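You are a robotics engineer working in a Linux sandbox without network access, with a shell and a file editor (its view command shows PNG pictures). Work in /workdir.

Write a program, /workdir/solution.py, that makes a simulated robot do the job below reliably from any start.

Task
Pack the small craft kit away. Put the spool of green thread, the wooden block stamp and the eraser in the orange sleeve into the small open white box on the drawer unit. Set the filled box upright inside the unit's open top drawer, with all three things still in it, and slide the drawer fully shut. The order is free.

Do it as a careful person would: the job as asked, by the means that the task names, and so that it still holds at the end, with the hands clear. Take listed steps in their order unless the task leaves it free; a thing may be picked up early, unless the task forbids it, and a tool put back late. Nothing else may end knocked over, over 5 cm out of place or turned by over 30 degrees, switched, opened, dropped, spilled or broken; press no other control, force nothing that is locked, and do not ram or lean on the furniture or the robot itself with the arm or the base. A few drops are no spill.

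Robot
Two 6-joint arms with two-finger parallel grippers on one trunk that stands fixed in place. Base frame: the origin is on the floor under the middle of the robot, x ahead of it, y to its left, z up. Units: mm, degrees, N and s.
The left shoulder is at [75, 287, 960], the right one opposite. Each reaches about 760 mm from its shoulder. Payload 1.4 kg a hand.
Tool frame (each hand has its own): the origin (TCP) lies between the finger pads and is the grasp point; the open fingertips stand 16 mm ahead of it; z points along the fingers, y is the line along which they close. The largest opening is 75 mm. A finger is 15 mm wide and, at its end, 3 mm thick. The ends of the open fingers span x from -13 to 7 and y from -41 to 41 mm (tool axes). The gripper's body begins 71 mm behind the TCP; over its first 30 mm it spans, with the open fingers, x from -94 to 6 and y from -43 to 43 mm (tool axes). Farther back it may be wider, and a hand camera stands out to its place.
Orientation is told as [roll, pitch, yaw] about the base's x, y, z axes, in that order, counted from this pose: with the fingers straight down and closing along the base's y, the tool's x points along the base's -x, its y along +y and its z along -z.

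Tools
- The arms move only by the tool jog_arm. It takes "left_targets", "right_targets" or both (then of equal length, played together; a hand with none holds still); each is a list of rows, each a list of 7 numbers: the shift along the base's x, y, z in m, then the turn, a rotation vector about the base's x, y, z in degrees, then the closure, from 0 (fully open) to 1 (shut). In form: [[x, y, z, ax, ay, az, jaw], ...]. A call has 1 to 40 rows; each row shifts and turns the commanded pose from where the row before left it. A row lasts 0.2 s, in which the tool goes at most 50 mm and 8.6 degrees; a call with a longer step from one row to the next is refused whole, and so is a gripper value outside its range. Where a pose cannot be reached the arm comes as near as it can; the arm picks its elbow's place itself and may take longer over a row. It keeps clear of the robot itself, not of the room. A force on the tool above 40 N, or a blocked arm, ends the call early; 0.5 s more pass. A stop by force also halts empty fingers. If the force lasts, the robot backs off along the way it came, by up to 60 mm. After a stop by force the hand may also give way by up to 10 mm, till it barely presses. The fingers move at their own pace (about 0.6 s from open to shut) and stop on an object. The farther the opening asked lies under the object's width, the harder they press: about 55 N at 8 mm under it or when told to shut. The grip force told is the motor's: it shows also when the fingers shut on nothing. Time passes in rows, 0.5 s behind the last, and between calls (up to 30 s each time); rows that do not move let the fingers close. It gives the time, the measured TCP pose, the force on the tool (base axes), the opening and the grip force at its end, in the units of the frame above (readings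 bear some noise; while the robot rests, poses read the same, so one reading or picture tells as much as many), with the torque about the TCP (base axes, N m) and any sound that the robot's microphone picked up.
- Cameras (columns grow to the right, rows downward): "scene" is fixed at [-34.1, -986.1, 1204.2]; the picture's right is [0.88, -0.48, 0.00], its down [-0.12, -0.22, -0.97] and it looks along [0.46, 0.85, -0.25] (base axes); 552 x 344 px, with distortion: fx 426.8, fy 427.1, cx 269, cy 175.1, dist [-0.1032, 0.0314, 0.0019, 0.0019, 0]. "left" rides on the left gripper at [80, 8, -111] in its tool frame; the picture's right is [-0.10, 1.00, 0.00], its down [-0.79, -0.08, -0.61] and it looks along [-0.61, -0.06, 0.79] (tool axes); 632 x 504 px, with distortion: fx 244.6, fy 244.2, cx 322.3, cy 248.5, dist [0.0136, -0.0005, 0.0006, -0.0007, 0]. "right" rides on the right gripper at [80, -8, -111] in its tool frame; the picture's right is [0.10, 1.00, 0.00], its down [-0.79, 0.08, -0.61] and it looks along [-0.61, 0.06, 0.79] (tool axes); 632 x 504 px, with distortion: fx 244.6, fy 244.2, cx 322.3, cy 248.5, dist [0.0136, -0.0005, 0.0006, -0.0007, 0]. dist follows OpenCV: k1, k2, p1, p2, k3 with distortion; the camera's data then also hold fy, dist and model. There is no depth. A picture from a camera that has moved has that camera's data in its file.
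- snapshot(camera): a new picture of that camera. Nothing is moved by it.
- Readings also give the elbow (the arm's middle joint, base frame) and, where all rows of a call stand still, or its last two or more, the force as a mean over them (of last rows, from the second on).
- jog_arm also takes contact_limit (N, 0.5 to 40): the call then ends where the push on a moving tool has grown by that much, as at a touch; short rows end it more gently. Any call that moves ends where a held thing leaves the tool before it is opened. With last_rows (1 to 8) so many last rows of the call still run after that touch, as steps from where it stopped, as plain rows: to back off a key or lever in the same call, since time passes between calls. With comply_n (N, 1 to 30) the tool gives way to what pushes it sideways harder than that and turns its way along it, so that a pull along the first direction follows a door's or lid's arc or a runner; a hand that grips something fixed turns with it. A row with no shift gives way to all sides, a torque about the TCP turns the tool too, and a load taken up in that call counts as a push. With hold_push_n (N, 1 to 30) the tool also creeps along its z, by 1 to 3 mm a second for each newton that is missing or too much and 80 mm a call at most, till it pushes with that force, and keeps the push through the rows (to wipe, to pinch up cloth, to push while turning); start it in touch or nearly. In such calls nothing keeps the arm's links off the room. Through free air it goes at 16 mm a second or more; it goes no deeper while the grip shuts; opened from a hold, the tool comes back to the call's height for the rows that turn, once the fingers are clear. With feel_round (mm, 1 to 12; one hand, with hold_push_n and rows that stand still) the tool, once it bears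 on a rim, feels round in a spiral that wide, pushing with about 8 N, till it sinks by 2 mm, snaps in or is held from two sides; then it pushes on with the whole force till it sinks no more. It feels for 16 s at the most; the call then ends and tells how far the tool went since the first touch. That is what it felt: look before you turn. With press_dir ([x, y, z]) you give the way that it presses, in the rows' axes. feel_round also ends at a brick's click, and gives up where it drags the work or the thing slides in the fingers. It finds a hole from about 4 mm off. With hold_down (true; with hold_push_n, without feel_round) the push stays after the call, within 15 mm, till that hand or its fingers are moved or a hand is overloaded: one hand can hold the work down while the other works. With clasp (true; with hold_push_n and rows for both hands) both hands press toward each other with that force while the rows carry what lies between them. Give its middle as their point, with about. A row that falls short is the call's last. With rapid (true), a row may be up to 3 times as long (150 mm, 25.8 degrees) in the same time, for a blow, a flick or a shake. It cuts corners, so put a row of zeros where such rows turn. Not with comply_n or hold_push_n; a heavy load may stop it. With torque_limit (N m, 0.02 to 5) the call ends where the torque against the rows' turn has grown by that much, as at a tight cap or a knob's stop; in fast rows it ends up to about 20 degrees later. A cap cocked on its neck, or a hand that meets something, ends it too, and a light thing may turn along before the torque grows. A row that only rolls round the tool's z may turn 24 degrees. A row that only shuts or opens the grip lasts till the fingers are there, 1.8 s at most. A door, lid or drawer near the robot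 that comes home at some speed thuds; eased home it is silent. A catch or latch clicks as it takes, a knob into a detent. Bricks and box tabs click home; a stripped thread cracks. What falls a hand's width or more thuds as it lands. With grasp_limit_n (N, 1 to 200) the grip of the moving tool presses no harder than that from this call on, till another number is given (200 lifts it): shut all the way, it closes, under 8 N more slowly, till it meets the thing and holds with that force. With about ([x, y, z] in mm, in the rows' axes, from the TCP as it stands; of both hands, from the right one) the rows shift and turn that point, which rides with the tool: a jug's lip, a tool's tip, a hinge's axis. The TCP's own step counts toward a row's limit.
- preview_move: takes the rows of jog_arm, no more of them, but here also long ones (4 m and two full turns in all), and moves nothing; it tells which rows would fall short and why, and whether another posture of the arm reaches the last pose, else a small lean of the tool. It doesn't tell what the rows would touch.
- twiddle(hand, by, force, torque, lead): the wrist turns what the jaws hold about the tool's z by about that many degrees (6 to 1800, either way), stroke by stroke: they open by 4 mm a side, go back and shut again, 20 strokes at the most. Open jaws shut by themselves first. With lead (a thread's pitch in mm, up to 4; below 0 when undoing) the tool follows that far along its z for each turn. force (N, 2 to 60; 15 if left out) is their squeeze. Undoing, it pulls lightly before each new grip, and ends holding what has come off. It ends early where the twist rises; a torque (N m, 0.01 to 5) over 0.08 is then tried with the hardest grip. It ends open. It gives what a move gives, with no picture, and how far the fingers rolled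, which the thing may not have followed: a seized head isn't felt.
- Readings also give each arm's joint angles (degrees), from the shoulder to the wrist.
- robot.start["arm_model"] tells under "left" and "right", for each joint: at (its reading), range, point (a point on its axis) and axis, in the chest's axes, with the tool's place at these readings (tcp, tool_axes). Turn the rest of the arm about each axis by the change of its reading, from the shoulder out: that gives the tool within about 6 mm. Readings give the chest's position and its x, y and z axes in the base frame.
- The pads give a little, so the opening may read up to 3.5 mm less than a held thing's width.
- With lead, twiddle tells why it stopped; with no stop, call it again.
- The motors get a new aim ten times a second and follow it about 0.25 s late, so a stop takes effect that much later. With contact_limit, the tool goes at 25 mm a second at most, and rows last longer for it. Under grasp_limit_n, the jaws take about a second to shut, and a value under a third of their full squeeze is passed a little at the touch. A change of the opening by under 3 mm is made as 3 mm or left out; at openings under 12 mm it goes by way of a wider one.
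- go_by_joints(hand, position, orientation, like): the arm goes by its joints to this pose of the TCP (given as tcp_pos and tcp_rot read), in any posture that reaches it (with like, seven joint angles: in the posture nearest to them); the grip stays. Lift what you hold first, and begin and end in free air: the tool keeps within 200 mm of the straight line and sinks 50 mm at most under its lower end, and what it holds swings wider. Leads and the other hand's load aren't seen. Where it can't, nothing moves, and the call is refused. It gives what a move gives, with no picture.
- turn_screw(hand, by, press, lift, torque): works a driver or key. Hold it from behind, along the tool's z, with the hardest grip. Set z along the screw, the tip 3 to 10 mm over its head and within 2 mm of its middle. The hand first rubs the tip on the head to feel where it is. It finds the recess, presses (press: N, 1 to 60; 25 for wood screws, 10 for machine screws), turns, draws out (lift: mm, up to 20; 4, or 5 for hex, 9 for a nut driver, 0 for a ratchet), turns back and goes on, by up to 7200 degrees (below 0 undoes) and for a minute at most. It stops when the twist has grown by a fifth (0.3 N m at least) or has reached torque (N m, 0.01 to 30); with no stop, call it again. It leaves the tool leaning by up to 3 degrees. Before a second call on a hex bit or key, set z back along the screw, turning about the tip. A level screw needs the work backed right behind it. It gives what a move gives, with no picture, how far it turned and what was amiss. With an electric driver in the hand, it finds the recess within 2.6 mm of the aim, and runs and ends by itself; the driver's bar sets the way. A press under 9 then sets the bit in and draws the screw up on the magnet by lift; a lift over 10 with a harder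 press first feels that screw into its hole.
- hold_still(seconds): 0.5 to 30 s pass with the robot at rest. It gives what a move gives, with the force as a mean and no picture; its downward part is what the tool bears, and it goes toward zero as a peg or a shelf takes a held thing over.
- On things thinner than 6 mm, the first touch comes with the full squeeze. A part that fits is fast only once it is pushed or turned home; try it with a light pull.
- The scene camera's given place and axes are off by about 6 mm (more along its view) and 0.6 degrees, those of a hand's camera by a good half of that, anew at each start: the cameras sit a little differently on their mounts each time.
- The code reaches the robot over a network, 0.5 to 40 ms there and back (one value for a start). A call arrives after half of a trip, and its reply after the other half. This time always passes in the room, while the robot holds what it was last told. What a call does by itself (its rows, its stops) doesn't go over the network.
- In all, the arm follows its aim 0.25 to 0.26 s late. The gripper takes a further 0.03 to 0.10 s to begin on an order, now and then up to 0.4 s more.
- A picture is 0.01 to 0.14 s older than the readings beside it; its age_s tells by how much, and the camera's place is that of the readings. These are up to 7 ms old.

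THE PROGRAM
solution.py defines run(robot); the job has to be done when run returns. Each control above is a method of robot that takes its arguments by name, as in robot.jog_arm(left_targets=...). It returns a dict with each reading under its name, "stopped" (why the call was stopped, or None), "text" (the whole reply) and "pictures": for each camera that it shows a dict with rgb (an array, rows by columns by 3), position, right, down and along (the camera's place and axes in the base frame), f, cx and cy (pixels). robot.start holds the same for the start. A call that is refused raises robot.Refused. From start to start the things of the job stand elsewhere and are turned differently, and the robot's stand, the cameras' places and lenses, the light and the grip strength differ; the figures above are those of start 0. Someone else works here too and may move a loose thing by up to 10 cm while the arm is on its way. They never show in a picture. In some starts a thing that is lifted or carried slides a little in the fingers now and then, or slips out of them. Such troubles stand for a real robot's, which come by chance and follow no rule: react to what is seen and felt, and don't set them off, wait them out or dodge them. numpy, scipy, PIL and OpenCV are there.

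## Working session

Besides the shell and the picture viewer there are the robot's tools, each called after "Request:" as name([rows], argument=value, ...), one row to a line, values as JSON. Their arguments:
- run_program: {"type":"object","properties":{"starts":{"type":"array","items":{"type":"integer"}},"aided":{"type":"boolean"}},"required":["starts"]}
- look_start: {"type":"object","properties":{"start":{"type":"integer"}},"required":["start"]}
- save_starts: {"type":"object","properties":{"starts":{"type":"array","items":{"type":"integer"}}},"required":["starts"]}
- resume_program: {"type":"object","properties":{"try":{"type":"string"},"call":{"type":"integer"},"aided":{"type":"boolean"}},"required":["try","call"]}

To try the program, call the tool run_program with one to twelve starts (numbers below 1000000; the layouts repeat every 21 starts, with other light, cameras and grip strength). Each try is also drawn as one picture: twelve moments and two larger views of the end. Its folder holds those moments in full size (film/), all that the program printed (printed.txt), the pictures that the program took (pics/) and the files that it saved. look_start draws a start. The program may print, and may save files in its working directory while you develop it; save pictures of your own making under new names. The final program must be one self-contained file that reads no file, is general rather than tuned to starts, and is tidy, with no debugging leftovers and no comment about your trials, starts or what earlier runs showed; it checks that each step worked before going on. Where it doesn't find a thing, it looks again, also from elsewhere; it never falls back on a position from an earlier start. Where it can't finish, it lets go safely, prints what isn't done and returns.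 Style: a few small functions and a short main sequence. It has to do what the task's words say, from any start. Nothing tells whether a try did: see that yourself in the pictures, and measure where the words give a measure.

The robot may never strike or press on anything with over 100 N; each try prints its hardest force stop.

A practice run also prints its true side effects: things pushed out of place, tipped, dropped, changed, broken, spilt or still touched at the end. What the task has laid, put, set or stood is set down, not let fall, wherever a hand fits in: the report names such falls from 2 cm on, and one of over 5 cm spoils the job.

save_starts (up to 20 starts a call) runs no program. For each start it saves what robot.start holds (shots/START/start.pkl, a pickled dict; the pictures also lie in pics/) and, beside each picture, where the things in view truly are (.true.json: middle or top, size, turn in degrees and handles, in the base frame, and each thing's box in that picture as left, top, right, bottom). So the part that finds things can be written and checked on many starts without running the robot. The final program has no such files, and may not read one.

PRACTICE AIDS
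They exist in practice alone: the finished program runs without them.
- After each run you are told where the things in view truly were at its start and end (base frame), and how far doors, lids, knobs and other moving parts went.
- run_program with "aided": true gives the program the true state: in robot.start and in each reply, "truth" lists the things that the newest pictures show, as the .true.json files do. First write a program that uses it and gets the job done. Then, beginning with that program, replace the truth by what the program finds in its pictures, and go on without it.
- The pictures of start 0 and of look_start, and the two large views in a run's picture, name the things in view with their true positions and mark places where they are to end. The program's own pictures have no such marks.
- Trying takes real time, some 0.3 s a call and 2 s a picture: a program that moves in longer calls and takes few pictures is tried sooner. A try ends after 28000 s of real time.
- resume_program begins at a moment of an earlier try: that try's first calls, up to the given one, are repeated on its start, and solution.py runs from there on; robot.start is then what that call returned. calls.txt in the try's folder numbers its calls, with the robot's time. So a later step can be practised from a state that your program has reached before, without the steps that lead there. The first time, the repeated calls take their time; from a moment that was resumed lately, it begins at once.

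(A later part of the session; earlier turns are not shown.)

```bash
cd /workdir && cat parts/p1*.py parts/p2*.py
```

```text
"""Pack the craft kit: fill the box, set it in the drawer and shut the drawer.

Lengths are in mm, angles in degrees, poses are 4 x 4 matrices. Unless said otherwise they
are in the frame of the drawer unit: origin in the middle of the top's front edge, x into
the unit, z up. The arm's readings are too rough to grasp by, so each picture of a hand's
camera is matched with the edges of the unit and of the things, which tells where the hand is.
"""
from collections import namedtuple

import cv2
import numpy as np
from scipy.ndimage import map_coordinates
from scipy.optimize import least_squares
from scipy.spatial.transform import Rotation

RNG = np.random.default_rng(0)
UP = (0, 0, 1)
GREEN, ORANGE, WOOD, BLUISH, PALE = range(5)
TOP_HEIGHT = 780                     # of the unit's top above the floor of the room
DRAWER_FLOOR, BOX_FLOOR, BOX_RIM = -131, 3, 45
ROUGH = 8                            # the doubt of a thing's pose until a hand's camera has seen it well


class Trouble(Exception):
    """A step did not work."""


# ---------------------------------------------------------------- poses and shapes

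def rigid(turn, shift):
    """Poses from rotation matrices and shifts, which are broadcast against each other."""
    turn, shift = np.asarray(turn, float), np.asarray(shift, float)
    out = np.zeros(np.broadcast_shapes(turn.shape[:-2], shift.shape[:-1]) + (4, 4))
    out[..., :3, :3], out[..., :3, 3], out[..., 3, 3] = turn, shift, 1
    return out


def turned(vector):
    vector = np.asarray(vector, float)
    turn = Rotation.from_rotvec(vector.reshape(-1, 3), degrees=True)
    return turn.as_matrix().reshape(vector.shape + (3,))


def level(x=0, y=0, z=0, yaw=0):
    x, y, z, yaw = np.broadcast_arrays(x, y, z, yaw)
    return rigid(turned(yaw[..., None] * np.array(UP)), np.stack([x, y, z], -1))


def nudged(pose, step):
    """The pose shifted by step[:3] and turned about its own origin by step[3:]."""
    step = np.asarray(step, float)
    return rigid(turned(step[..., 3:]) @ pose[..., :3, :3], pose[..., :3, 3] + step[..., :3])


def turn_about(pivot, vector):
    return rigid(turned(vector), pivot) @ level(*-pivot)


def squared(pose, pivot):
    """The pose without its lean: the axis that is nearest to upright is made so."""
    up = np.argmax(abs(pose[2, :3]))
    lean = np.cross(pose[:3, up] * np.sign(pose[2, up]), UP)
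    return turn_about(pivot, np.degrees(lean) / np.sinc(np.arcsin(np.linalg.norm(lean)) / np.pi)) @ pose


def inverse(pose):
    back = np.swapaxes(pose[..., :3, :3], -1, -2)
    return rigid(back, -(back @ pose[..., :3, 3:])[..., 0])


def moved(pose, points):
    return points @ np.swapaxes(pose[..., :3, :3], -1, -2) + pose[..., None, :3, 3]


def bearing(way):
    return np.degrees(np.arctan2(way[..., 1], way[..., 0]))


def wrapped(angle):
    return (angle + 180) % 360 - 180


def step_between(a, b):
    turn = Rotation.from_matrix(b[:3, :3] @ a[:3, :3].T).as_rotvec(degrees=True)
    return np.r_[b[:3, 3] - a[:3, 3], turn]


def grid(*axes):
    return [a.ravel() for a in np.meshgrid(*axes, indexing="ij")]


def rounded(length, width, radius=0, centre=0):
    """The corners of a rectangle's outline, anticlockwise."""
    corners = []
    for k, (sx, sy) in enumerate([(1, 1), (-1, 1), (-1, -1), (1, -1)]):
        for a in np.radians(90 * k + np.array([11, 34, 56, 79] if radius else [0])):
            corners.append([centre + sx * (length / 2 - radius) + radius * np.cos(a),
                            sy * (width / 2 - radius) + radius * np.sin(a)])
    return np.array(corners)


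class Shape:
    """A rigid body's edges, coloured spots and solid blocks, in its own frame."""

    def __init__(self, step, *blocks):
        self.step, self.blocks = step, np.array(blocks, float).reshape(-1, 2, 3)
        self.edges = np.zeros((0, 13))      # point, direction, two face normals, smooth
        self.spots = np.zeros((0, 7))       # point, normal, colour

    def along(self, a, b):
        count = max(1, round(np.linalg.norm(np.subtract(b, a)) / self.step))
        return np.linspace(a, b, 2 * count + 1)[1::2]

    def line(self, a, b, face=UP, other=None, smooth=False):
        way = np.subtract(b, a) / np.linalg.norm(np.subtract(b, a))
        other = face if other is None else other
        self.edges = np.r_[self.edges, [[*p, *way, *face, *other, smooth] for p in self.along(a, b)]]

    def paint(self, points, face, colour):
        self.spots = np.r_[self.spots, [[*p, *face, colour] for p in points]]

    def prism(self, outline, low, high, colour, ends=(1, 1)):
        """Upright walls round an outline; ends tells whether the lower and upper face are bare."""
        sides = np.roll(outline, -1, 0) - outline
        faces = np.cross(np.c_[sides, 0 * sides[:, 0]], UP) / np.hypot(*sides.T)[:, None]
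        for k, (a, b) in enumerate(zip(outline, outline + sides)):
            self.line([*a, low], [*b, low], faces[k], (0, 0, -ends[0]))
            self.line([*a, high], [*b, high], faces[k], (0, 0, ends[1]))
            self.line([*a, low], [*a, high], faces[k], faces[k - 1], faces[k] @ faces[k - 1] > .7)
            for z in self.along([low], [high])[::2, 0]:
                self.paint(self.along([*a, z], [*b, z])[::2], faces[k], colour)

    def lid(self, outline, z, colour, up=1):
        points = [[*(outline.mean(0) * (1 - k) + c * k), z] for k in (.4, .8)
                  for c in (outline + np.roll(outline, 1, 0)) / 2]
        self.paint(points + [[*(outline.mean(0) * .2 + c * .8), z] for c in outline[::2]], (0, 0, up), colour)


def make_unit():
    unit = Shape(12, [(0, -200, -780), (420, 200, 0)])
    for s in (1, -1):
        unit.line((0, 200.5 * s, 0), (420, 200.5 * s, 0), UP, (0, s, 0))
        unit.line((0, 181.5 * s, 0), (420, 181.5 * s, 0))
        unit.line((0, 200 * s, 0), (0, 200 * s, -120), (-1, 0, 0), (0, s, 0))
    unit.line((-.5, -200, 0), (-.5, 200, 0), UP, (-1, 0, 0))
    unit.line((420, -200, 0), (420, 200, 0))
    unit.line((0, -182, -19), (0, 182, -19), (-1, 0, 0))
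    return unit


def make_drawer():
    """The drawer as it stands when shut: front, handle, walls and floor."""
    drawer = Shape(12, [(0, -180, -140), (19, 180, -22)], [(-45, -70, -90), (0, 70, -72)],
                   [(0, 160, -140), (380, 166, -50)], [(0, -166, -140), (380, -160, -50)],
                   [(0, -166, -140), (380, 166, DRAWER_FLOOR)])
    for s in (1, -1):
        drawer.line((19, 161.5 * s, -50), (330, 161.5 * s, -50))
        drawer.line((19, 161 * s, -130), (330, 161 * s, -130), (0, -s, 0))
        drawer.line((0, 178 * s, -22), (0, 178 * s, -130), (-1, 0, 0), (0, s, 0))
    for x in (0, 15.5):
        drawer.line((x, -178, -22), (x, 178, -22))
    drawer.line((19, -160, -130), (19, 160, -130), (1, 0, 0))
    return drawer


def make_box():
    box = Shape(7, [(62, -50, -22.5), (65, 50, 22.5)], [(-65, -50, -22.5), (-62, 50, 22.5)],
                [(-65, 47, -22.5), (65, 50, 22.5)], [(-65, -50, -22.5), (65, -47, 22.5)],
                [(-65, -50, -22.5), (65, 50, -19.5)])
    box.prism(rounded(128, 98.5, 10), -22.5, 22.5, BLUISH)
    outside = box.edges
    box.prism(rounded(124, 94, 8)[::-1], -19.5, 22.5, BLUISH)
    box.edges = outside
    box.lid(rounded(124, 94, 30), -19.5, BLUISH)
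    return box


def make_eraser():
    eraser = Shape(4, [(-31, -11, -6), (31, 11, 6)])
    for outline, colour in (rounded(38, 22.4, 0, -11.5), ORANGE), (rounded(23, 22, 0, 19), PALE):
        eraser.prism(outline, -6, 5.7, colour)
        eraser.lid(outline, 5.7, colour)
        eraser.lid(outline, -6, colour, -1)
    eraser.spots = eraser.spots[abs(eraser.spots[:, 3]) < .5]
    eraser.edges = eraser.edges[(abs(eraser.edges[:, 0] - 7.5) > .1) | (eraser.edges[:, 6] > -.5)]
    return eraser


def make_stamp():
    stamp = Shape(4, [(-27, -16, -13.5), (27, 16, 13.5)])
    stamp.prism(rounded(53.5, 31.5), -11, 13.5, WOOD)
    stamp.lid(rounded(54, 32), 13.5, WOOD)
    return stamp


def make_spool():
    spool = Shape(4, [(-14, -14, -21.5), (14, 14, 21.5)])
    spool.prism(rounded(26, 26, 13), -14, 14, GREEN, (0, 0))
    spool.edges = spool.edges[spool.edges[:, 5] != 0]
    for s in (1, -1):
        spool.prism(rounded(28, 28, 14), 19.8 * s - 1.4, 19.8 * s + 1.4, WOOD, (s < 0, s > 0))
    spool.spots = spool.spots[spool.spots[:, 6] == GREEN]
    for s in (1, -1):
        spool.lid(rounded(28, 28, 14)[::3], 21.5 * s, WOOD, s)
    return spool


class Body:
    """A shape and where it is believed to be. A loose one has a colour and ways to rest."""

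    def __init__(self, name, shape, pose=None, colour=None, rests=()):
        self.name, self.shape, self.pose, self.colour = name, shape, pose, colour
        self.size = np.ptp(shape.blocks.reshape(-1, 3), axis=0) if len(shape.blocks) else None
        self.rests = [rigid(turned(r), (0, 0, abs(turned(r)[2]) @ self.size / 2)) for r in rests]
        self.doubt = ROUGH                  # how far the pose may be off
        self.inside = None                  # an item's pose in the box's frame, once it is in there
        self.seen = 0                       # what share of it the last picture showed there
        self.facing = np.zeros(3)           # its x axis when last known, which tells its like ends apart

    def height(self, pose=None):
        return abs((self.pose if pose is None else pose)[..., 2, :3]) @ self.size

    def bottom(self):
        return self.pose[2, 3] - self.height() / 2


# ---------------------------------------------------------------- seeing

TONES = np.float32([[1 / 3, 1 / 3, 1 / 3], [.5, 0, -.5], [-.25, .5, -.25]]).T     # light, warm, green
COMMON = np.array([.5, .5, .5, .5, 1])       # for each colour, the match that tells nothing
TELLING = np.array([1, 1, 1, .3, .6])        # and how much it counts against an edge


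def ramp(value, low, high):
    return np.clip((value - low) / (high - low), 0, 1)


def hidden(points, eye, blocks):
    """Whether blocks stand between points (poses, n, 3) and the eye (poses, 3)."""
    points = np.ascontiguousarray(np.moveaxis(points, -1, 0), np.float32)
    way = 1 / (np.float32(eye.T[..., None]) - points + np.float32(1.3e-3))
    out = np.zeros(way.shape[1:], bool)
    for low, high in np.float32(blocks[..., None, None]):
        a, b = (low + 1 - points) * way, (high - 1 - points) * way
        enter, leave = np.minimum(a, b).max(0), np.maximum(a, b).min(0)
        out |= (enter < leave) & (leave > 0) & (enter < 1)
    return out


class Picture:
    """A picture's thin edges by direction and its colour classes, to match shapes with."""

    def __init__(self, data):
        self.data = data
        self.told = rigid(np.array([data["right"], data["down"], data["along"]]).T, data["position"])
        rgb = cv2.GaussianBlur(np.asarray(data["rgb"], np.float32), (0, 0), .7)
        self.tones = np.log(rgb + 10) @ TONES
        self.free = np.ones(rgb.shape[:2], bool)
        self.find_edges(1.7 * np.log(rgb + 100) @ TONES)
        self.balance(np.zeros((0, 3)))

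    def find_edges(self, tones):
        dx, dy = (cv2.Sobel(tones, -1, k, 1 - k, scale=1 / 8) for k in (1, 0))
        ky, kx = np.mgrid[-6:7, -6:7]
        ways = [(np.float32(np.cos(a)), np.float32(np.sin(a))) for a in np.arange(12) * np.pi / 12]
        slopes = []
        for c, s in ways:
            kernel = np.exp(-2 * (kx * c + ky * s) ** 2 - .1 * (ky * c - kx * s) ** 2)
            slope = cv2.filter2D(dx * c + dy * s, -1, kernel / kernel.sum())
            slopes.append(np.sqrt(np.einsum("ijk,ijk->ij", slope, slope)))
        self.slopes = np.array(slopes)
        floor, best = 2.2 * np.median(self.slopes[:, ::4, ::4]) + .001, self.slopes.max(0)
        y, x = np.indices(best.shape, np.float32)
        edges = []
        for (c, s), slope in zip(ways, slopes):
            a, b, far_a, far_b = (cv2.remap(slope, x + t * c, y + t * s, 1) for t in (1, -1, 2.5, -2.5))
            edges.append((slope >= np.maximum(a, b)) & (slope > .9 * best)
                         & (slope > 1.25 * np.minimum(far_a, far_b) + floor))
        self.to_edge = np.array([cv2.distanceTransform(np.uint8(~e), cv2.DIST_L2, 5) for e in edges])

    def balance(self, white):
        """Classify the colours, taking the points white (camera frame) to be neutral."""
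        x, y, seen = self.cells(white)
        sample = self.tones[y[seen], x[seen]] if seen.sum() > 40 else self.tones[self.tones[..., 0] > 4.4]
        neutral = np.median(sample, 0) if len(sample) else np.array([5, 0, 0])
        light, warm, green = np.moveaxis(self.tones - np.float32(neutral), -1, 0)
        self.colours = np.array([
            ramp(green - warm / 4, .035, .065) * ramp(warm, -.12, -.06),
            ramp(warm - 4 * green, .22, .3),
            ramp(warm - green, .025, .055) * ramp(warm - 4 * green, .29, .22),
            ramp(warm - green, -.006, -.02) * ramp(green, .05, .03) * ramp(light, -1.7, -1.4),
            ramp(abs(warm), .15, .08) * ramp(light, -1.6, -1.2)])

    def pixels(self, points):
        data = self.data
        k1, k2, p1, p2 = data["dist"][:4]
        depth = np.maximum(points[..., 2], 1)
        x, y = points[..., 0] / depth, points[..., 1] / depth
        r2 = np.minimum(x * x + y * y, 4)
        gain = 1 + k1 * r2 + k2 * r2 * r2 + 2 * p1 * y + 2 * p2 * x
        return data["f"] * (x * gain + p2 * r2) + data["cx"], data["fy"] * (y * gain + p1 * r2) + data["cy"]

    def rays(self, colour):
        """The lines of sight to the pixels of a colour, in the camera's frame."""
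        y, x = np.nonzero((self.colours[colour] > .6) & self.free)
        keep = RNG.permutation(len(x))[:20000]
        data = self.data
        flat = np.c_[(x[keep] - data["cx"]) / data["f"], (y[keep] - data["cy"]) / data["fy"]]
        return np.c_[flat / (1 + data["dist"][0] * (flat ** 2).sum(1))[:, None], np.ones(len(flat))]

    def cover(self, mask, points):
        corners = np.transpose(self.pixels(points[points[:, 2] > 10])).clip(-2000, 2000)
        if len(corners):
            cv2.fillConvexPoly(mask, cv2.convexHull(np.int32(corners + .5)), 1)

    def cells(self, points):
        rows, columns = self.free.shape
        x, y = self.pixels(points)
        seen = (points[..., 2] > 15) & (x > 2) & (x < columns - 3) & (y > 2) & (y < rows - 3)
        x, y = (np.where(seen, v + .5, 0).astype(int) for v in (x, y))
        return x, y, seen & self.free[y, x]

    def view(self, marks, poses, eye, screens):
        """Where a shape's edges or spots lie in the picture at these poses, and whether they show."""
        relative = inverse(eye) @ poses
        points = moved(relative, marks[:, :3])
        x, y, seen = self.cells(points)
        own_eye = inverse(relative)[:, :3, 3]
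        faces, least = [marks[:, 6:9], marks[:, 9:12]], 0
        if marks.shape[1] == 7:
            faces, least = [marks[:, 3:6]], .25 * np.linalg.norm(own_eye, axis=1)[:, None]
        facing = sum(own_eye @ f.T > (marks[:, :3] * f).sum(1) + least for f in faces)
        facing = (facing == 1) | ((facing == 2) & (marks[:, -1] == 0))
        seen &= facing
        for blocks, pose in screens:
            frame = np.eye(4)[None] if pose is None else inverse(pose) @ poses
            seen &= ~hidden(moved(frame, marks[:, :3]), moved(frame, own_eye[:, None])[:, 0], blocks)
        return points, x, y, seen, facing

    @staticmethod
    def normals(edges, points, turn):
        """The edges' normals in the picture, as angles and as twelfths, and how fully they show."""
        way = edges[:, 3:6] @ np.swapaxes(turn, -1, -2)
        flat = way[..., :2] * points[..., 2:] - points[..., :2] * way[..., 2:]
        angle = np.arctan2(flat[..., 0], -flat[..., 1])
        broadside = np.hypot(flat[..., 0], flat[..., 1]) / np.maximum(points[..., 2], 1)
        return angle, np.rint(angle * 12 / np.pi).astype(int) % 12, np.minimum(1.6 * broadside, 1)

    def edge_match(self, edges, poses, eye, screens, reach):
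        points, x, y, seen, facing = self.view(edges, poses, eye, screens)
        _, way, weight = self.normals(edges, points, (inverse(eye) @ poses)[:, :3, :3])
        return np.exp(-.5 * (self.to_edge[way, y, x] / reach) ** 2) * seen * weight, seen * weight, facing * weight

    def colour_match(self, spots, poses, eye, screens):
        _, x, y, seen, facing = self.view(spots, poses, eye, screens)
        return self.colours[spots[:, 6].astype(int), y, x] * seen, seen, facing

    def score(self, shape, poses, eye, screens, reach):
        match, seen, _ = self.edge_match(shape.edges, poses, eye, screens, reach)
        colour, shown, _ = self.colour_match(shape.spots, poses, eye, screens)
        kinds = shape.spots[:, 6].astype(int)
        return (match - .3 * seen).sum(1) + (colour - COMMON[kinds] * shown) @ TELLING[kinds]

    def pairs(self, edges, pose, eye, screens, reach):
        """Edge points that have an edge of the picture near them, with that edge's line."""
        points, _, _, seen, _ = self.view(edges, pose[None], eye, screens)
        edges, points = edges[seen[0]], points[seen]
        angle, way, _ = self.normals(edges, points, (inverse(eye) @ pose)[:3, :3])
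        (x, y), c, s = self.pixels(points), np.cos(angle), np.sin(angle)
        steps = np.arange(-reach, reach + .01, .25)[:, None]
        where = [way + 0 * steps, y + steps * s, x + steps * c]
        on_edge = map_coordinates(self.to_edge, where, order=1, cval=9) < 1.2
        slope = map_coordinates(self.slopes, where, order=1) * on_edge * np.exp(-(steps / 6) ** 2)
        weight = slope ** 2 * (abs(steps - steps[slope.argmax(0), 0]) <= 1)
        offset = (weight * steps).sum(0) / (weight.sum(0) + 1e-12)
        return np.c_[edges[:, :3], c, s, x * c + y * s + offset][slope.max(0, initial=0) > 0]


def climb(score, pose, doubt, reaches, count=250):
    """The best scoring pose near this one, by drawing ever nearer round the best of each round."""
    mean, spread = np.zeros(6), np.eye(6)
    for reach in reaches:
        steps = RNG.multivariate_normal(mean, spread, count)
        value = score(nudged(pose, steps * doubt), reach) - (steps ** 2 * (np.array(doubt) > 0)).sum(1)
        best = steps[np.argsort(-value)[:count // 12]]
        mean, spread = best.mean(0), 1.6 * np.cov(best.T) + 4e-4 * np.eye(6)
    return nudged(pose, mean * doubt)


def screens_of(body, bodies):
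    """What may hide parts of a body: its own blocks, if it is hollow, and the other bodies."""
    own = [(body.shape.blocks, None)] if len(body.shape.blocks) > 1 else []
    return own + [(b.shape.blocks, b.pose) for b in bodies if b is not body]


def refine(picture, mount, bodies, poses, priors, doubts):
    """Fit the poses of the tool and of the bodies together to the edges, each held by its prior."""
    doubts = np.array(doubts, float)
    free = doubts > 0
    steps = np.array([step_between(prior, pose) for prior, pose in zip(priors, poses)]) / np.where(free, doubts, 1)

    def posed(values):
        steps[free] = values
        return nudged(np.array(priors), steps * doubts)

    def misfit(values):
        tool, *places = posed(values)
        out = [values]
        for place, pair in zip(inverse(tool @ mount) @ places, pairs):
            x, y = picture.pixels(moved(place, pair[:, :3]))
            out.append(np.arctan(x * pair[:, 3] + y * pair[:, 4] - pair[:, 5]) * .6)
        return np.concatenate(out)

    screens = [screens_of(body, bodies) for body in bodies]
    for reach in (3, 2, 2):
        pairs = [picture.pairs(body.shape.edges, pose, poses[0] @ mount, screen, reach)
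                 for body, pose, screen in zip(bodies, poses[1:], screens)]
        poses = posed(least_squares(misfit, steps[free], max_nfev=8).x)
    return poses
```

```bash
cd /workdir && cat parts/p3*.py parts/p4*.py
```

```text
# ---------------------------------------------------------------- the arms

SAFE_HEIGHT = 62                     # all that travels stays this far above the unit's top
PINCH = np.array([-2, 0, 6])         # the middle of the pads, in the tool's frame
LENS = np.array([80, 0, -111])       # and about where the camera is
EMPTY = 1.2                          # fingers that shut farther than this hold nothing
SAG = 10                             # how far a soft arm may sink once it moves
WIDE_DOUBT = np.repeat([11, 3.3], 3)  # of a hand's pose by the readings alone
UPPER_ARM, FOREARM = 264, 252.2
FROM_WRIST = (44, 0, 166.3)          # to the TCP, in the tool's frame
LONGEST = 510                        # from shoulder to wrist, just short of a straight arm
JOINT_MIDDLE, JOINT_RANGE = np.array([(0, 0, 0, 13.8, 0, 0), (150, 115, 150, 86, 70, 114)])
PLAY = np.array([.17, .7, .25, .33, .33, .22])       # how far friction keeps each joint behind its aim
FINGER = np.array([(16, -5, 5, 3), (0, -19, 7, 5.5), (-14, -36, 7, 8.5), (-30, -56, 7, 15),
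                   (-41, -94, 7, 20), (-55, -94, 7, 24), (-72, -94, 7, 23)])   # z, front, rear, thickness
OUTLINE = [[(5, -41.2, 16.5), (7, -42.3, -4.1), (7, -52.2, -32.1), (7, -60.8, -52)],
           [(5, 40.5, 16.2), (7, 44.9, -14.5), (7, 57.7, -44.8), (7, 60.4, -52.8), (7, 60.6, -69.7)],
           [(-2, -37.8, 16), (-19, -38.3, 0), (-56, -42.8, -30.3)],
           [(-2, 37.7, 16), (-19, 37.9, 0), (-52, 41.2, -27.4)],
           [(7, -16, -75.6), (7, 1, -75.6)], [(7, 7, -65.5), (7, 24, -65.5)],
           [(7, -59.9, -65.3), (7, -37.9, -80.1)],
           [(7, 59.5, -72.9), (7, 42.9, -85.3)]]       # of the open left hand, as its camera sees it


def hand(heading, tilt, place=(0, 0, 0), roll=0):
    """A tool pose whose fingers lean by tilt from straight down toward the heading."""
    lean = turned(np.multiply.outer(tilt, (0, -1, 0)))
    turn = (level(yaw=heading)[..., :3, :3] @ lean @ level(yaw=roll)[..., :3, :3]) * (-1, 1, -1)
    return rigid(turn, place)


def finger_points(gap, side):
    z, front, rear, thick = FINGER.T
    edges = [np.c_[x, side * (gap / 2 + t), z] for x in (front, rear) for t in (0 * thick, thick)]
    return np.concatenate([np.linspace(a, b, int(np.linalg.norm(b - a) / 10) + 1, endpoint=False)
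                           for edge in edges for a, b in zip(edge, edge[1:])])


def hand_balls(gap, side):
    """Balls (x, y, z, radius) that cover the hand, its camera and the wrist."""
    fingers = np.r_[finger_points(gap, 1), finger_points(gap, -1)]
    body = [(x, y, -76, 8) for x in (-90, -44, 3) for y in (-43, -15, 15, 43)]
    camera = [(x, 8 * side + y, z, 5) for x, z in [(72, -117), (88, -105), (84, -133), (100, -121)]
              for y in (-13, 0, 13)] + [(x, 0, -115, 12) for x in (10, 30, 50)]
    wrist = [(-44, 0, -110, 36), (-44, 0, -166, 55), (-44, 0, -240, 55)]
    return np.r_[np.c_[fingers, 0 * fingers[:, 0]], body, camera, wrist]


class Arm:
    """One arm. Its poses are true ones: the readings put right by what the last picture showed."""

    def __init__(self, robot, name, base):
        self.robot, self.name, self.base = robot, name, base
        self.side = 1 if name == "left" else -1
        self.shoulder = np.array([60., 300 * self.side, 960])
        self.foot = moved(base, self.shoulder[None])[0]
        self.error_turn, self.error_shift, self.sighted_at = np.eye(3), np.zeros(3), None
        self.jaw, self.mount, self.lead, self.trail = 0., None, np.zeros(6), []
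        self.load, self.grip, self.taken_at, self.clicked = None, None, None, False
        self.take(robot.start)

    def take(self, reply):
        turn = Rotation.from_euler("xyz", reply[self.name + "_tcp_rot"], degrees=True).as_matrix()
        self.reading = rigid(turn * (-1, 1, -1), reply[self.name + "_tcp_pos"])
        self.gap = reply[self.name + "_finger_gap"]

    def wrist(self, reading):
        return reading[..., :3, 3] - reading[..., :3, :3] @ FROM_WRIST - self.shoulder

    def error(self, reading):
        swing = level(yaw=bearing(self.wrist(reading)))[..., :3, :3]
        return swing @ self.error_turn @ np.swapaxes(swing, -1, -2)

    @property
    def pose(self):
        turn = self.error(self.reading) @ self.reading[:3, :3]
        return self.base @ rigid(turn, self.reading[:3, 3] + self.error_shift)

    def correct(self, pose):
        pose = inverse(self.base) @ pose
        swing = level(yaw=bearing(self.wrist(self.reading)))[:3, :3]
        self.error_turn = swing.T @ pose[:3, :3] @ self.reading[:3, :3].T @ swing
        self.error_shift, self.sighted_at = pose[:3, 3] - self.reading[:3, 3], self.reading

    def doubt(self):
        """How far the pose may be off, which grows with the way gone since the last picture."""
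        if self.sighted_at is None:
            return WIDE_DOUBT
        step = step_between(self.sighted_at, self.reading)
        way = min(np.linalg.norm(step[:3]) / 400 + np.linalg.norm(step[3:]) / 90, 1)
        return np.repeat([1.7 + 3.3 * way, .4 + way], 3)

    def reading_for(self, pose):
        pose = inverse(self.base) @ pose
        turn = np.swapaxes(self.error(pose), -1, -2) @ pose[..., :3, :3]
        return rigid(turn, pose[..., :3, 3] - self.error_shift)

    def joints(self, reading):
        """The six joint angles at these readings, and the distance from shoulder to wrist."""
        wrist = self.wrist(reading)
        local = level(yaw=-bearing(wrist))[..., :3, :3] @ reading[..., :3, :3]
        pitch = np.arctan2(local[..., 0, 2], local[..., 2, 2]) % (2 * np.pi)
        out = np.hypot(wrist[..., 0], wrist[..., 1]) - 20 - 74 * np.sin(pitch)
        up = wrist[..., 2] - 74 * np.cos(pitch)
        length = np.hypot(out, up)
        bend = np.arccos(np.clip((length ** 2 - UPPER_ARM ** 2 - FOREARM ** 2) / (2 * UPPER_ARM * FOREARM), -1, 1))
        lift = np.arctan2(out, up) - np.arctan2(FOREARM * np.sin(bend), UPPER_ARM + FOREARM * np.cos(bend))
        roll = np.arctan2(local[..., 1, 0], local[..., 1, 1])
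        angles = [lift, bend, pitch - lift - bend, -np.arcsin(local[..., 1, 2].clip(-1, 1)), roll]
        return np.stack([bearing(wrist), *np.degrees(angles)], -1), length

    def reading_at(self, angles):
        pitches = np.cumsum(angles[1:4])
        swing = turned((0, 0, angles[0]))
        turn = swing @ turned((0, pitches[2], 0)) @ turned((angles[4], 0, 0)) @ turned((0, 0, angles[5]))
        out, up = np.sin(np.radians([pitches, pitches + 90])) @ (UPPER_ARM, FOREARM, 74)
        return rigid(turn, self.shoulder + swing @ (20 + out, 0, up) + turn @ FROM_WRIST)

    def slack(self, pose):
        """How far within the arm's reach the poses are, roughly in mm."""
        angles, length = self.joints(self.reading_for(pose))
        return np.minimum(LONGEST - length, 3 * (JOINT_RANGE - abs(angles - JOINT_MIDDLE)).min(-1))

    def within_reach(self, pose):
        """The reading for a pose, drawn in toward the shoulder if it is too far out."""
        reading = self.reading_for(pose)
        for _ in range(3):
            out = self.wrist(reading) * (1, 1, 0)
            reading[:3, 3] -= out / np.linalg.norm(out) * max(self.joints(reading)[1] - LONGEST - 2, 0)
        return reading

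    def balls(self, gap=None):
        balls = hand_balls(self.gap if gap is None else gap, self.side)
        return balls if self.load is None else np.r_[balls, thing_balls(self.load, self.grip)]

    def load_set_down(self):
        """The pose that the load would take on a level floor, where it swivels between the pads."""
        return squared(self.pose @ self.grip, moved(self.pose, PINCH[None])[0])

    def raised(self, pose, balls=None):
        balls = self.balls() if balls is None else balls
        lowest = (pose[..., 2, :3] @ balls[:, :3].T - balls[:, 3]).min(-1) + pose[..., 2, 3]
        return level(z=np.maximum(SAFE_HEIGHT + SAG * (self.load is not None) - lowest, 0)) @ pose

    def jog(self, rows, **options):
        """Play rows of shifts and turns. Tells why it stopped, if it did."""
        self.trail += list(rows)
        for first in range(0, len(rows), 40):
            part = [[*map(float, row[:3] / 1000), *map(float, row[3:]), self.jaw] for row in rows[first:first + 40]]
            reply = self.robot.jog_arm(**{self.name + "_targets": part}, **options)
            self.take(reply)
            self.clicked |= "click" in reply["text"]
            if reply["stopped"]:
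                return reply["stopped"]

    def follow(self, poses, pace=26, **options):
        """Move through poses that lie close together, with each joint's aim led by its play in the way it turns."""
        way = np.array([self.reading] + [self.within_reach(pose) for pose in poses])
        angles = self.joints(way)[0]
        aims = [self.reading_at(angles[0] + self.lead)]
        for start, turn, step in zip(angles, np.diff(angles, axis=0), map(step_between, way, way[1:])):
            count = int(max(np.linalg.norm(step[:3]), 5 * np.linalg.norm(step[3:]), 6 * abs(turn).max()) / pace) + 1
            for k in range(1, count + 1):
                self.lead = np.clip(self.lead + 10 * turn / count, -PLAY, PLAY)
                aims.append(self.reading_at(start + turn * k / count + self.lead))
        return self.jog([step_between(a, b) for a, b in zip(aims, aims[1:])], **options)

    def go(self, poses, pace=26):
        stopped = self.follow(poses, pace if self.load is None else min(pace, 22))
        if stopped:
            raise Trouble(f"the {self.name} arm stopped: {stopped}")

    def settle(self, pose, close=2, tries=3):
        """The soft joints miss their aim, so ask again for what is missing."""
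        for _ in range(tries):
            step = step_between(self.reading, self.within_reach(pose))
            if np.linalg.norm(step * (1, 1, .6, 1, 1, 1)) > close:
                self.go([pose], 12)

    def upright_way(self, pose):
        rise = pose[2, 3] - self.pose[2, 3]
        return [level(z=-rise * k) @ pose for k in np.linspace(1, 0, int(abs(rise) / 20) + 2)[1:]]

    def lower(self, pose, spare=8):
        """Go straight down to a pose, or to a touch within spare of it; from an earlier touch, go back."""
        self.trail, lead = [], self.lead
        for most_by_friction in (np.inf, 20, 10):
            if 3 < self.pose[2, 3] - pose[2, 3] < most_by_friction:
                self.go(self.upright_way(pose), 15)
        if self.pose[2, 3] - pose[2, 3] > spare:
            self.jog(-np.array(self.trail[::-1]))
            self.lead = lead
            raise Trouble(f"something is in the {self.name} hand's way")

    def touch_down(self, pose, spare):
        """Lower a load, then take back what was asked for in vain, lest the hand spring as it lets go."""
        start = self.reading
        self.lower(pose, spare)
        strain = sum(self.trail) - step_between(start, self.reading)
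        if strain[2] < -15:
            self.jog(np.tile(-strain / 4, (3, 1)))

    def rise(self):
        top = self.raised(self.pose)
        for _ in range(3):
            if top[2, 3] > self.pose[2, 3] + 12:
                self.go(self.upright_way(level(z=SAG) @ top), 20)

    def travel(self, pose, close=4):
        """Go above a pose at a safe height. The hand swings round by way of pointing outward."""
        self.rise()
        ends, headings = [self.pose, self.raised(pose)], []
        for end in ends:
            outward = bearing(end[:3, 3] - self.foot)
            headings.append(wrapped(bearing(end[:3, 2] - end[:3, 0]) - outward))
            headings[-1] += wrapped(outward - bearing(self.base[:3, 0]))
        first, last = (rigid(level(yaw=-h)[:3, :3] @ e[:3, :3], e[:3, 3]) for e, h in zip(ends, headings))
        step, swing = step_between(first, last), headings[1] - headings[0]
        count = int(max(np.linalg.norm(step[:3]) / 20, (np.linalg.norm(step[3:]) + abs(swing)) / 4)) + 1
        way = [self.raised(nudged(nudged(first, step * k), (0, 0, 0, 0, 0, headings[0] + swing * k)))
               for k in np.linspace(0, 1, count + 1)[1:]]
        self.go([level(z=SAG) @ between for between in way[:-1]] + way[-1:])
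        self.settle(ends[1], close, 2)

    def park(self):
        x, y, _ = self.reading[:3, 3]
        if x > 420 or y * self.side < 240:
            self.travel(self.base @ hand(0, 0, (290, 280 * self.side, 1016)), 30)

    def open(self, gap):
        jaw = float(1 - min(gap, 75) / 75)
        if jaw != self.jaw:
            self.jaw = jaw
            self.jog(np.zeros((3, 6)))

    def rest(self):
        self.take(self.robot.hold_still(seconds=.5))

    def snapshot(self):
        """A picture taken at rest, with the hand masked out. The first one tells how the camera sits."""
        self.rest()
        picture = Picture(self.robot.snapshot(camera=self.name)["pictures"][self.name])
        if self.mount is None:
            self.mount = self.find_mount(picture)
        mask = np.zeros(picture.free.shape, np.uint8)
        palm = np.array(grid((-94, 7), (-47, 47), (-66, -95))).T
        fingers = [finger_points(self.gap, s) for s in (1, -1)]
        for part in [palm] + [f[keep] for f in fingers for keep in (f[:, 2] >= -14, f[:, 2] <= -14)]:
            picture.cover(mask, moved(inverse(self.mount), part))
        picture.free = cv2.dilate(mask, np.ones((7, 7))) == 0
        return picture

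    def find_mount(self, picture):
        outline = Body("hand", Shape(2.5), np.eye(4))
        for line in OUTLINE:
            line = np.array(line) * (1, self.side, 1)
            for a, b in zip(line, line[1:]):
                outline.shape.line(a, b, (1, 0, 0))

        def score(mounts, reach):
            return picture.edge_match(outline.shape.edges, inverse(mounts), np.eye(4), [], reach)[0].sum(1)

        doubt = np.array([4, 2.5, 4, .3, .3, .3])
        told = inverse(self.reading) @ picture.told
        tries = np.array([climb(score, told, doubt, (9, 7, 5, 4, 3, 2, 2, 1.5, 1.5)) for _ in range(3)])
        poses = [tries[score(tries, 1.2).argmax()], outline.pose]
        return refine(picture, np.eye(4), [outline], poses, poses, [doubt / 2, 0 * doubt])[0]


def thing_balls(thing, pose):
    x, y, z = thing.size / 2
    underside = np.array(grid(np.arange(12 - x, x - 8, 18), np.arange(12 - y, y - 8, 18), [-z])).T
    points = moved(pose, np.r_[thing.shape.edges[::3, :3], underside])
    return np.c_[points, 0 * points[:, 0]]


# ---------------------------------------------------------------- what is where

def pick_best(score, poses, doubt, reaches, count):
    """Climb from the best few poses that lie apart, and return the best result."""
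    value = np.concatenate([score(poses[k:k + 3000], reaches[0]) for k in range(0, len(poses), 3000)])
    found = []
    while len(found) < count and np.isfinite(value.max()):
        start = poses[value.argmax()]
        found.append(climb(score, start, doubt, reaches, 150))
        apart = np.linalg.norm(poses[:, :3, 3] - start[:3, 3], axis=1) / doubt[0]
        value[apart + np.linalg.norm(poses[:, :3, 0] - start[:3, 0], axis=1) * 57 / doubt[5] < 4] = -np.inf
    return found[score(np.array(found), reaches[-1]).argmax()]


class Kit:
    """The unit, its drawer, the four things and the arms, kept up to date by pictures."""

    def __init__(self, robot):
        self.robot = robot
        self.unit, self.drawer = Body("unit", make_unit(), np.eye(4)), Body("drawer", make_drawer())
        flat, on_side = (0, 0, 0), (90, 0, 0)
        self.box = Body("box", make_box(), None, BLUISH, [flat])
        self.stamp = Body("stamp", make_stamp(), None, WOOD, [flat, on_side, (180, 0, 0)])
        self.eraser = Body("eraser", make_eraser(), None, ORANGE, [flat, on_side])
        self.spool = Body("spool", make_spool(), None, GREEN, [flat, on_side])
        self.items = [self.stamp, self.eraser, self.spool]
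        self.things = [self.box] + self.items
        self.arms, self.room, self.busy = [], [], None
        self.tried, self.fallen = [], []    # the grasps made so far, and what slipped from the fingers

    def find_unit(self):
        """Search a scene picture for the unit and its open drawer. Tells whether they were found."""
        picture = Picture(self.robot.snapshot(camera="scene")["pictures"]["scene"])
        unit, drawer = self.unit.shape, self.drawer.shape

        def score(poses, reach, stride=1):
            total = 0
            for shape, at in (unit, poses), (drawer, poses @ self.drawer.pose):
                match, seen, _ = picture.edge_match(shape.edges[::stride], at, picture.told, [], reach)
                total = total + (match - .15 * seen).sum(1)
            return total

        self.drawer.pose = level(-240)
        x, y, yaw = grid(np.arange(330, 720, 14), np.arange(-500, 550, 14), np.arange(-60, 61, 5))
        poses = level(x, y, TOP_HEIGHT, yaw)
        rough = np.concatenate([score(poses[k:k + 3000], 3.5, 6) for k in range(0, len(poses), 3000)])
        likely = poses[np.argsort(-rough)[:400]]
        pose = pick_best(score, likely, (12, 12, 8, .4, .4, 3), (4, 3, 3, 2, 2, 1.5, 1.2, 1), 5)
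        if score(pose[None], 1)[0] < 65:
            return False
        base = inverse(level(*pose[:2, 3], TOP_HEIGHT, bearing(pose[:3, 0])))
        self.arms = [Arm(self.robot, name, base) for name in ("left", "right")]
        self.room = [Body("robot", Shape(1, [(-200, -430, 0), (164, 430, 922)]), base),
                     Body("desk and wall", Shape(1, [(-300, -900, -780), (600, -215, -15)],
                                                 [(-300, -900, -780), (600, -275, 120)],
                                                 [(-400, 400, -780), (600, 900, 900)]), np.eye(4))]
        eye = inverse(pose) @ picture.told
        self.drawer.pose = level(-self.find_opening(picture, eye, np.arange(150, 340, 2)))
        self.read_things(picture, eye, self.things)
        return True

    def find_opening(self, picture, eye, openings):
        screens = screens_of(self.drawer, [self.unit])
        match, seen, _ = picture.edge_match(self.drawer.shape.edges, level(-openings), eye, screens, 1.5)
        across = self.drawer.shape.edges[:, 3] == 0
        value = (match - .3 * seen)[:, across].sum(1) + 8 * (abs(openings + self.drawer.pose[0, 3]) < 10)
        return openings[value.argmax()]

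    def placed(self, *without):
        return [b for b in [self.unit, self.drawer] + self.things if b.pose is not None and b not in without]

    def near_arm(self, body):
        place = np.zeros(2) if body.pose is None else body.pose[:2, 3]
        return min(self.arms, key=lambda arm: np.hypot(*(arm.foot[:2] - place)))

    def loose(self):
        return [item for item in self.items if item.pose is not None and item.inside is None]

    def missing(self):
        return [thing.name for thing in self.things if thing.pose is None]

    def stowed(self):
        return self.box.bottom() < DRAWER_FLOOR + 10

    def with_contents(self, thing):
        return [thing] + (self.packed() if thing is self.box else [])

    def packed(self):
        return [item for item in self.items if item.inside is not None]

    def shift(self, thing, pose):
        """Believe a thing to be at a new pose, or None for unknown; what is in the box goes with it."""
        thing.pose, thing.inside = pose, None
        thing.facing = thing.facing if pose is None else pose[:3, 0]
        if thing is not self.box and pose is not None and self.box.pose is not None:
            inside = inverse(self.box.pose) @ pose
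            if (abs(inside[:3, 3]) < (60, 45, 22)).all():
                inside[2, 3] = max(inside[2, 3], BOX_FLOOR - BOX_RIM / 2 + thing.height(inside) / 2)
                thing.inside = inside
        for item in self.packed():
            item.pose = None if self.box.pose is None else self.box.pose @ item.inside

    def quality(self, picture, eye, thing, pose, screens):
        """How well edges and colours agree with a pose (0 to 1), and what share of it is in view."""
        match, seen, facing = picture.edge_match(thing.shape.edges, pose[None], eye, screens, 1.5)
        colour, shown, _ = picture.colour_match(thing.shape.spots, pose[None], eye, screens)
        edges, kinds = match.sum() / (seen.sum() + 3), thing.shape.spots[:, 6]
        parts = [colour[0, shown[0] & (kinds == kind)] for kind in (GREEN, ORANGE, WOOD)]
        colour = min([(part.sum() + 1) / (len(part) + 2) for part in parts if len(part) > 2], default=edges - .1)
        return edges, colour, seen.sum() / max(facing.sum(), 1)

    def search(self, picture, eye, thing, score):
        """Try the thing wherever its colour shows on the top, in the drawer or in the box."""
        floors = [(level(210), 205, 190), (self.drawer.pose @ level(200, 0, DRAWER_FLOOR), 172, 152)]
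        if thing is not self.box and self.box.pose is not None:
            layers = [(self.box.pose @ level(z=z - 19.5), 56, 41) for z in (0, 12, 27)]
            floors = layers + floors if thing.inside is None else layers
        rays, poses = picture.rays(thing.colour) @ eye[:3, :3].T, []
        for floor, length, width in floors:
            for rest in thing.rests:
                span = (floor[2, 3] + rest[2, 3] - eye[2, 3]) / rays[:, 2]
                points = moved(inverse(floor), (eye[:3, 3] + rays * span[:, None])[span > 0])
                points = points[(abs(points[:, :2]) < (length, width)).all(1)]
                if len(points) >= 3 and eye[2, 3] > floor[2, 3] + 2 * rest[2, 3] + 15:
                    count = min(40 * len(points), 1500 if rest is thing.rests[0] else 600)
                    x, y = (points[RNG.integers(len(points), size=count), :2] + RNG.normal(0, 4, (count, 2))).T
                    poses.append(floor @ level(x, y, 0, RNG.uniform(0, 360, count)) @ rest)
        if poses:
            spread = thing.size.max() / 9
            pose = pick_best(score, np.concatenate(poses), (spread, spread, 0, 0, 0, 15), (4, 3, 2, 2, 1.5, 1.5), 3)
            for floor, length, width in floors:
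                if (abs((inverse(floor) @ pose)[:3, 3]) < (length, width, 30)).all():
                    return self.fit(thing, score, pose)

    def fit(self, thing, score, pose):
        """The best pose near this one. The eraser's sleeve looks the same end for end, so both are tried."""
        starts = [pose] + [pose @ level(-23, yaw=180)] * (thing is self.eraser and thing.inside is None)
        poses = np.array([climb(score, start, (4, 4, 0, 0, 0, 4), (4, 3, 2, 1.5, 1.5), 120) for start in starts])
        return poses[(score(poses, 1.5) - 4 * np.arange(len(poses))).argmax()]

    def read_thing(self, picture, eye, thing):
        """Check a thing where it is believed to be; unless it clearly is there, look for it."""
        screens = screens_of(thing, self.placed(*self.with_contents(thing)))
        pose, (edges, colour, share), thing.seen = thing.pose, (0, 0, 1), 0

        def score(poses, reach):
            usual = poses[:, 2, 2] > .9
            return picture.score(thing.shape, poses, eye, screens, reach) * np.where(usual, 1, .85)

        if pose is not None:
            _, first_colour, first_share = self.quality(picture, eye, thing, pose, screens)
            if first_share < .25 or (thing.inside is not None and eye[2, 3] < self.box.bottom() + BOX_RIM + 25):
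                return
            pose = self.fit(thing, score, pose)
            edges, colour, share = self.quality(picture, eye, thing, pose, screens)
            thing.seen = share * (min(edges, colour) > .42 and edges + colour > 1.05 and share > .25)
        if (min(edges, colour) < .6 or thing.doubt == ROUGH) and (share > .5 or not thing.seen):
            other = self.search(picture, eye, thing, score)
            if other is not None and (pose is None or np.diff(score(np.array([pose, other]), 1.5))[0] > 4):
                new_edges, new_colour, new_share = self.quality(picture, eye, thing, other, screens)
                if min(new_edges, new_colour) > .52 and new_share > (.65 if thing is self.box else .45):
                    pose, thing.seen, thing.doubt = other, new_share, ROUGH
        if thing.seen:
            if thing is not self.eraser and pose[:3, 0] @ thing.facing < 0:
                pose = nudged(pose, (0, 0, 0, 0, 0, 180))
            self.shift(thing, pose)
        elif thing.pose is not None and first_share > .5 and max(first_colour, colour) < .3:
            if eye[2, 3] > thing.bottom() + thing.height() and (thing.inside is None or edges < .45):
                self.shift(thing, None)

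    def read_things(self, picture, eye, things):
        x, y = grid(np.arange(10, 420, 15), np.arange(-175, 176, 15))
        white = np.r_[np.c_[x, y, 0 * x], moved(self.drawer.pose, np.c_[x / 2 + 30, y * .8, 0 * x + DRAWER_FLOOR])]
        for blocks, pose in screens_of(self.room[0], self.placed()):
            white = white[~hidden(moved(inverse(pose), white)[None], (inverse(pose) @ eye)[None, :3, 3], blocks)[0]]
        picture.balance(moved(inverse(eye), white))
        for thing in things:
            self.read_thing(picture, eye, thing)

    def locate_hand(self, picture, arm, bodies):
        """The tool's pose at which the edges of the resting bodies fall on those of the picture."""
        tool, edges = arm.pose, []
        for body in bodies:
            seen = picture.view(body.shape.edges, body.pose[None], tool @ arm.mount, screens_of(body, bodies))[3]
            part = body.shape.edges[seen[0]][::1 if body.colour is None else 2]
            ways = (part[:, 3:12].reshape(-1, 3) @ body.pose[:3, :3].T).reshape(-1, 9)
            edges.append(np.c_[moved(body.pose, part[:, :3]), ways, part[:, 12]])

        def score(tools, reach, chance=.3):
            match, seen, _ = picture.edge_match(np.concatenate(edges), inverse(tools @ arm.mount), np.eye(4), [], reach)
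            return (match - chance * seen).sum(1)

        doubt = arm.doubt()
        tries = [climb(score, tool, doubt, (6, 5, 4, 3, 2, 2, 1.5, 1.5), 300) for _ in range(2)]
        if arm.sighted_at is None or score(np.array(tries), 1.5, .5).max() < 0:
            wide = [climb(score, tool, WIDE_DOUBT, (12, 10, 8, 6, 5, 4, 3, 3, 2, 2, 1.5, 1.5), 300) for _ in range(4)]
            if score(np.array(wide), 1.5).max() > score(np.array(tries), 1.5).max() + 10:
                tries, doubt = wide, WIDE_DOUBT
        return tries[score(np.array(tries), 1.5).argmax()], doubt

    def read_grip(self, picture, arm):
        """Find how the load lies in the fingers, and mask it out."""
        thing = arm.load
        screens = screens_of(thing, []) + [(body.shape.blocks, inverse(arm.pose) @ body.pose)
                                           for body in self.placed(*self.with_contents(thing))]
        from_pads = level(*-PINCH) @ arm.grip

        def score(pads, reach):
            return picture.score(thing.shape, pads @ from_pads, arm.mount, screens, reach)

        swivels = rigid(turned(np.outer((0, 20, -20, 40, -40), (0, 1, 0))), PINCH)
        held = climb(score, swivels[0], (1.3, 1.3, 1.3, 1.5, 1, 1.5), (4, 3, 2, 2, 1.5, 1.2), 200)
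        slid = [climb(score, start, (4, 2, 4, 2.5, 7, 2.5), (6, 5, 4, 3, 2, 2, 1.5, 1.5, 1.2), 200)
                for start in swivels]
        scores = score(np.array([held] + slid), 1.5)
        grip = (slid[scores[1:].argmax()] if scores.max() > 1.3 * scores[0] + 8 else held) @ from_pads
        edges, colour, share = self.quality(picture, arm.mount, thing, grip, screens)
        thing.seen = min(edges, colour) > .4 and share > .2
        if thing.seen:
            arm.grip = grip
        mask = np.zeros(picture.free.shape, np.uint8)
        picture.cover(mask, moved(inverse(arm.mount) @ arm.grip, thing.shape.edges[:, :3]))
        picture.free &= cv2.dilate(mask, np.ones((5, 5))) == 0

    def look(self, arm):
        """Take a picture with this hand, and put its pose and all that is in view right."""
        picture, carried = arm.snapshot(), []
        if arm.load is not None:
            carried = self.with_contents(arm.load)
            picture.balance(np.zeros((0, 3)))
            self.read_grip(picture, arm)
        priors = {body: body.pose for body in self.placed(*carried)}
        insides = {item: item.inside for item in self.packed()}
        tool, doubt = self.locate_hand(picture, arm, [b for b in priors if b.colour is None or b.doubt < ROUGH])
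        if carried:
            self.shift(arm.load, tool @ arm.grip)
        resting = [thing for thing in self.things if thing not in carried]
        self.read_things(picture, tool @ arm.mount, resting)
        if self.box.seen:
            priors.update({item: self.box.pose @ insides[item] for item in self.packed() if item in insides})
        seen = [thing for thing in resting if thing.seen]
        bodies = [self.unit, self.drawer] + seen
        expected = [priors[t] if t.doubt < ROUGH and t in priors else t.pose for t in seen]
        tool, _, self.drawer.pose, *poses = refine(
            picture, arm.mount, bodies, [tool] + [body.pose for body in bodies],
            [arm.pose, self.unit.pose, self.drawer.pose] + expected,
            [doubt, np.zeros(6), np.eye(6)[0]] + [t.doubt * np.array([1, 1, 0, 0, 0, 1]) for t in seen])
        arm.correct(tool)
        for thing, pose in zip(seen, poses):
            self.shift(thing, pose)
            if (thing.seen > .6 and thing in priors) or thing.doubt < ROUGH:
                thing.doubt = 2.5
        if carried:
            self.shift(arm.load, arm.pose @ arm.grip)
        return picture
```

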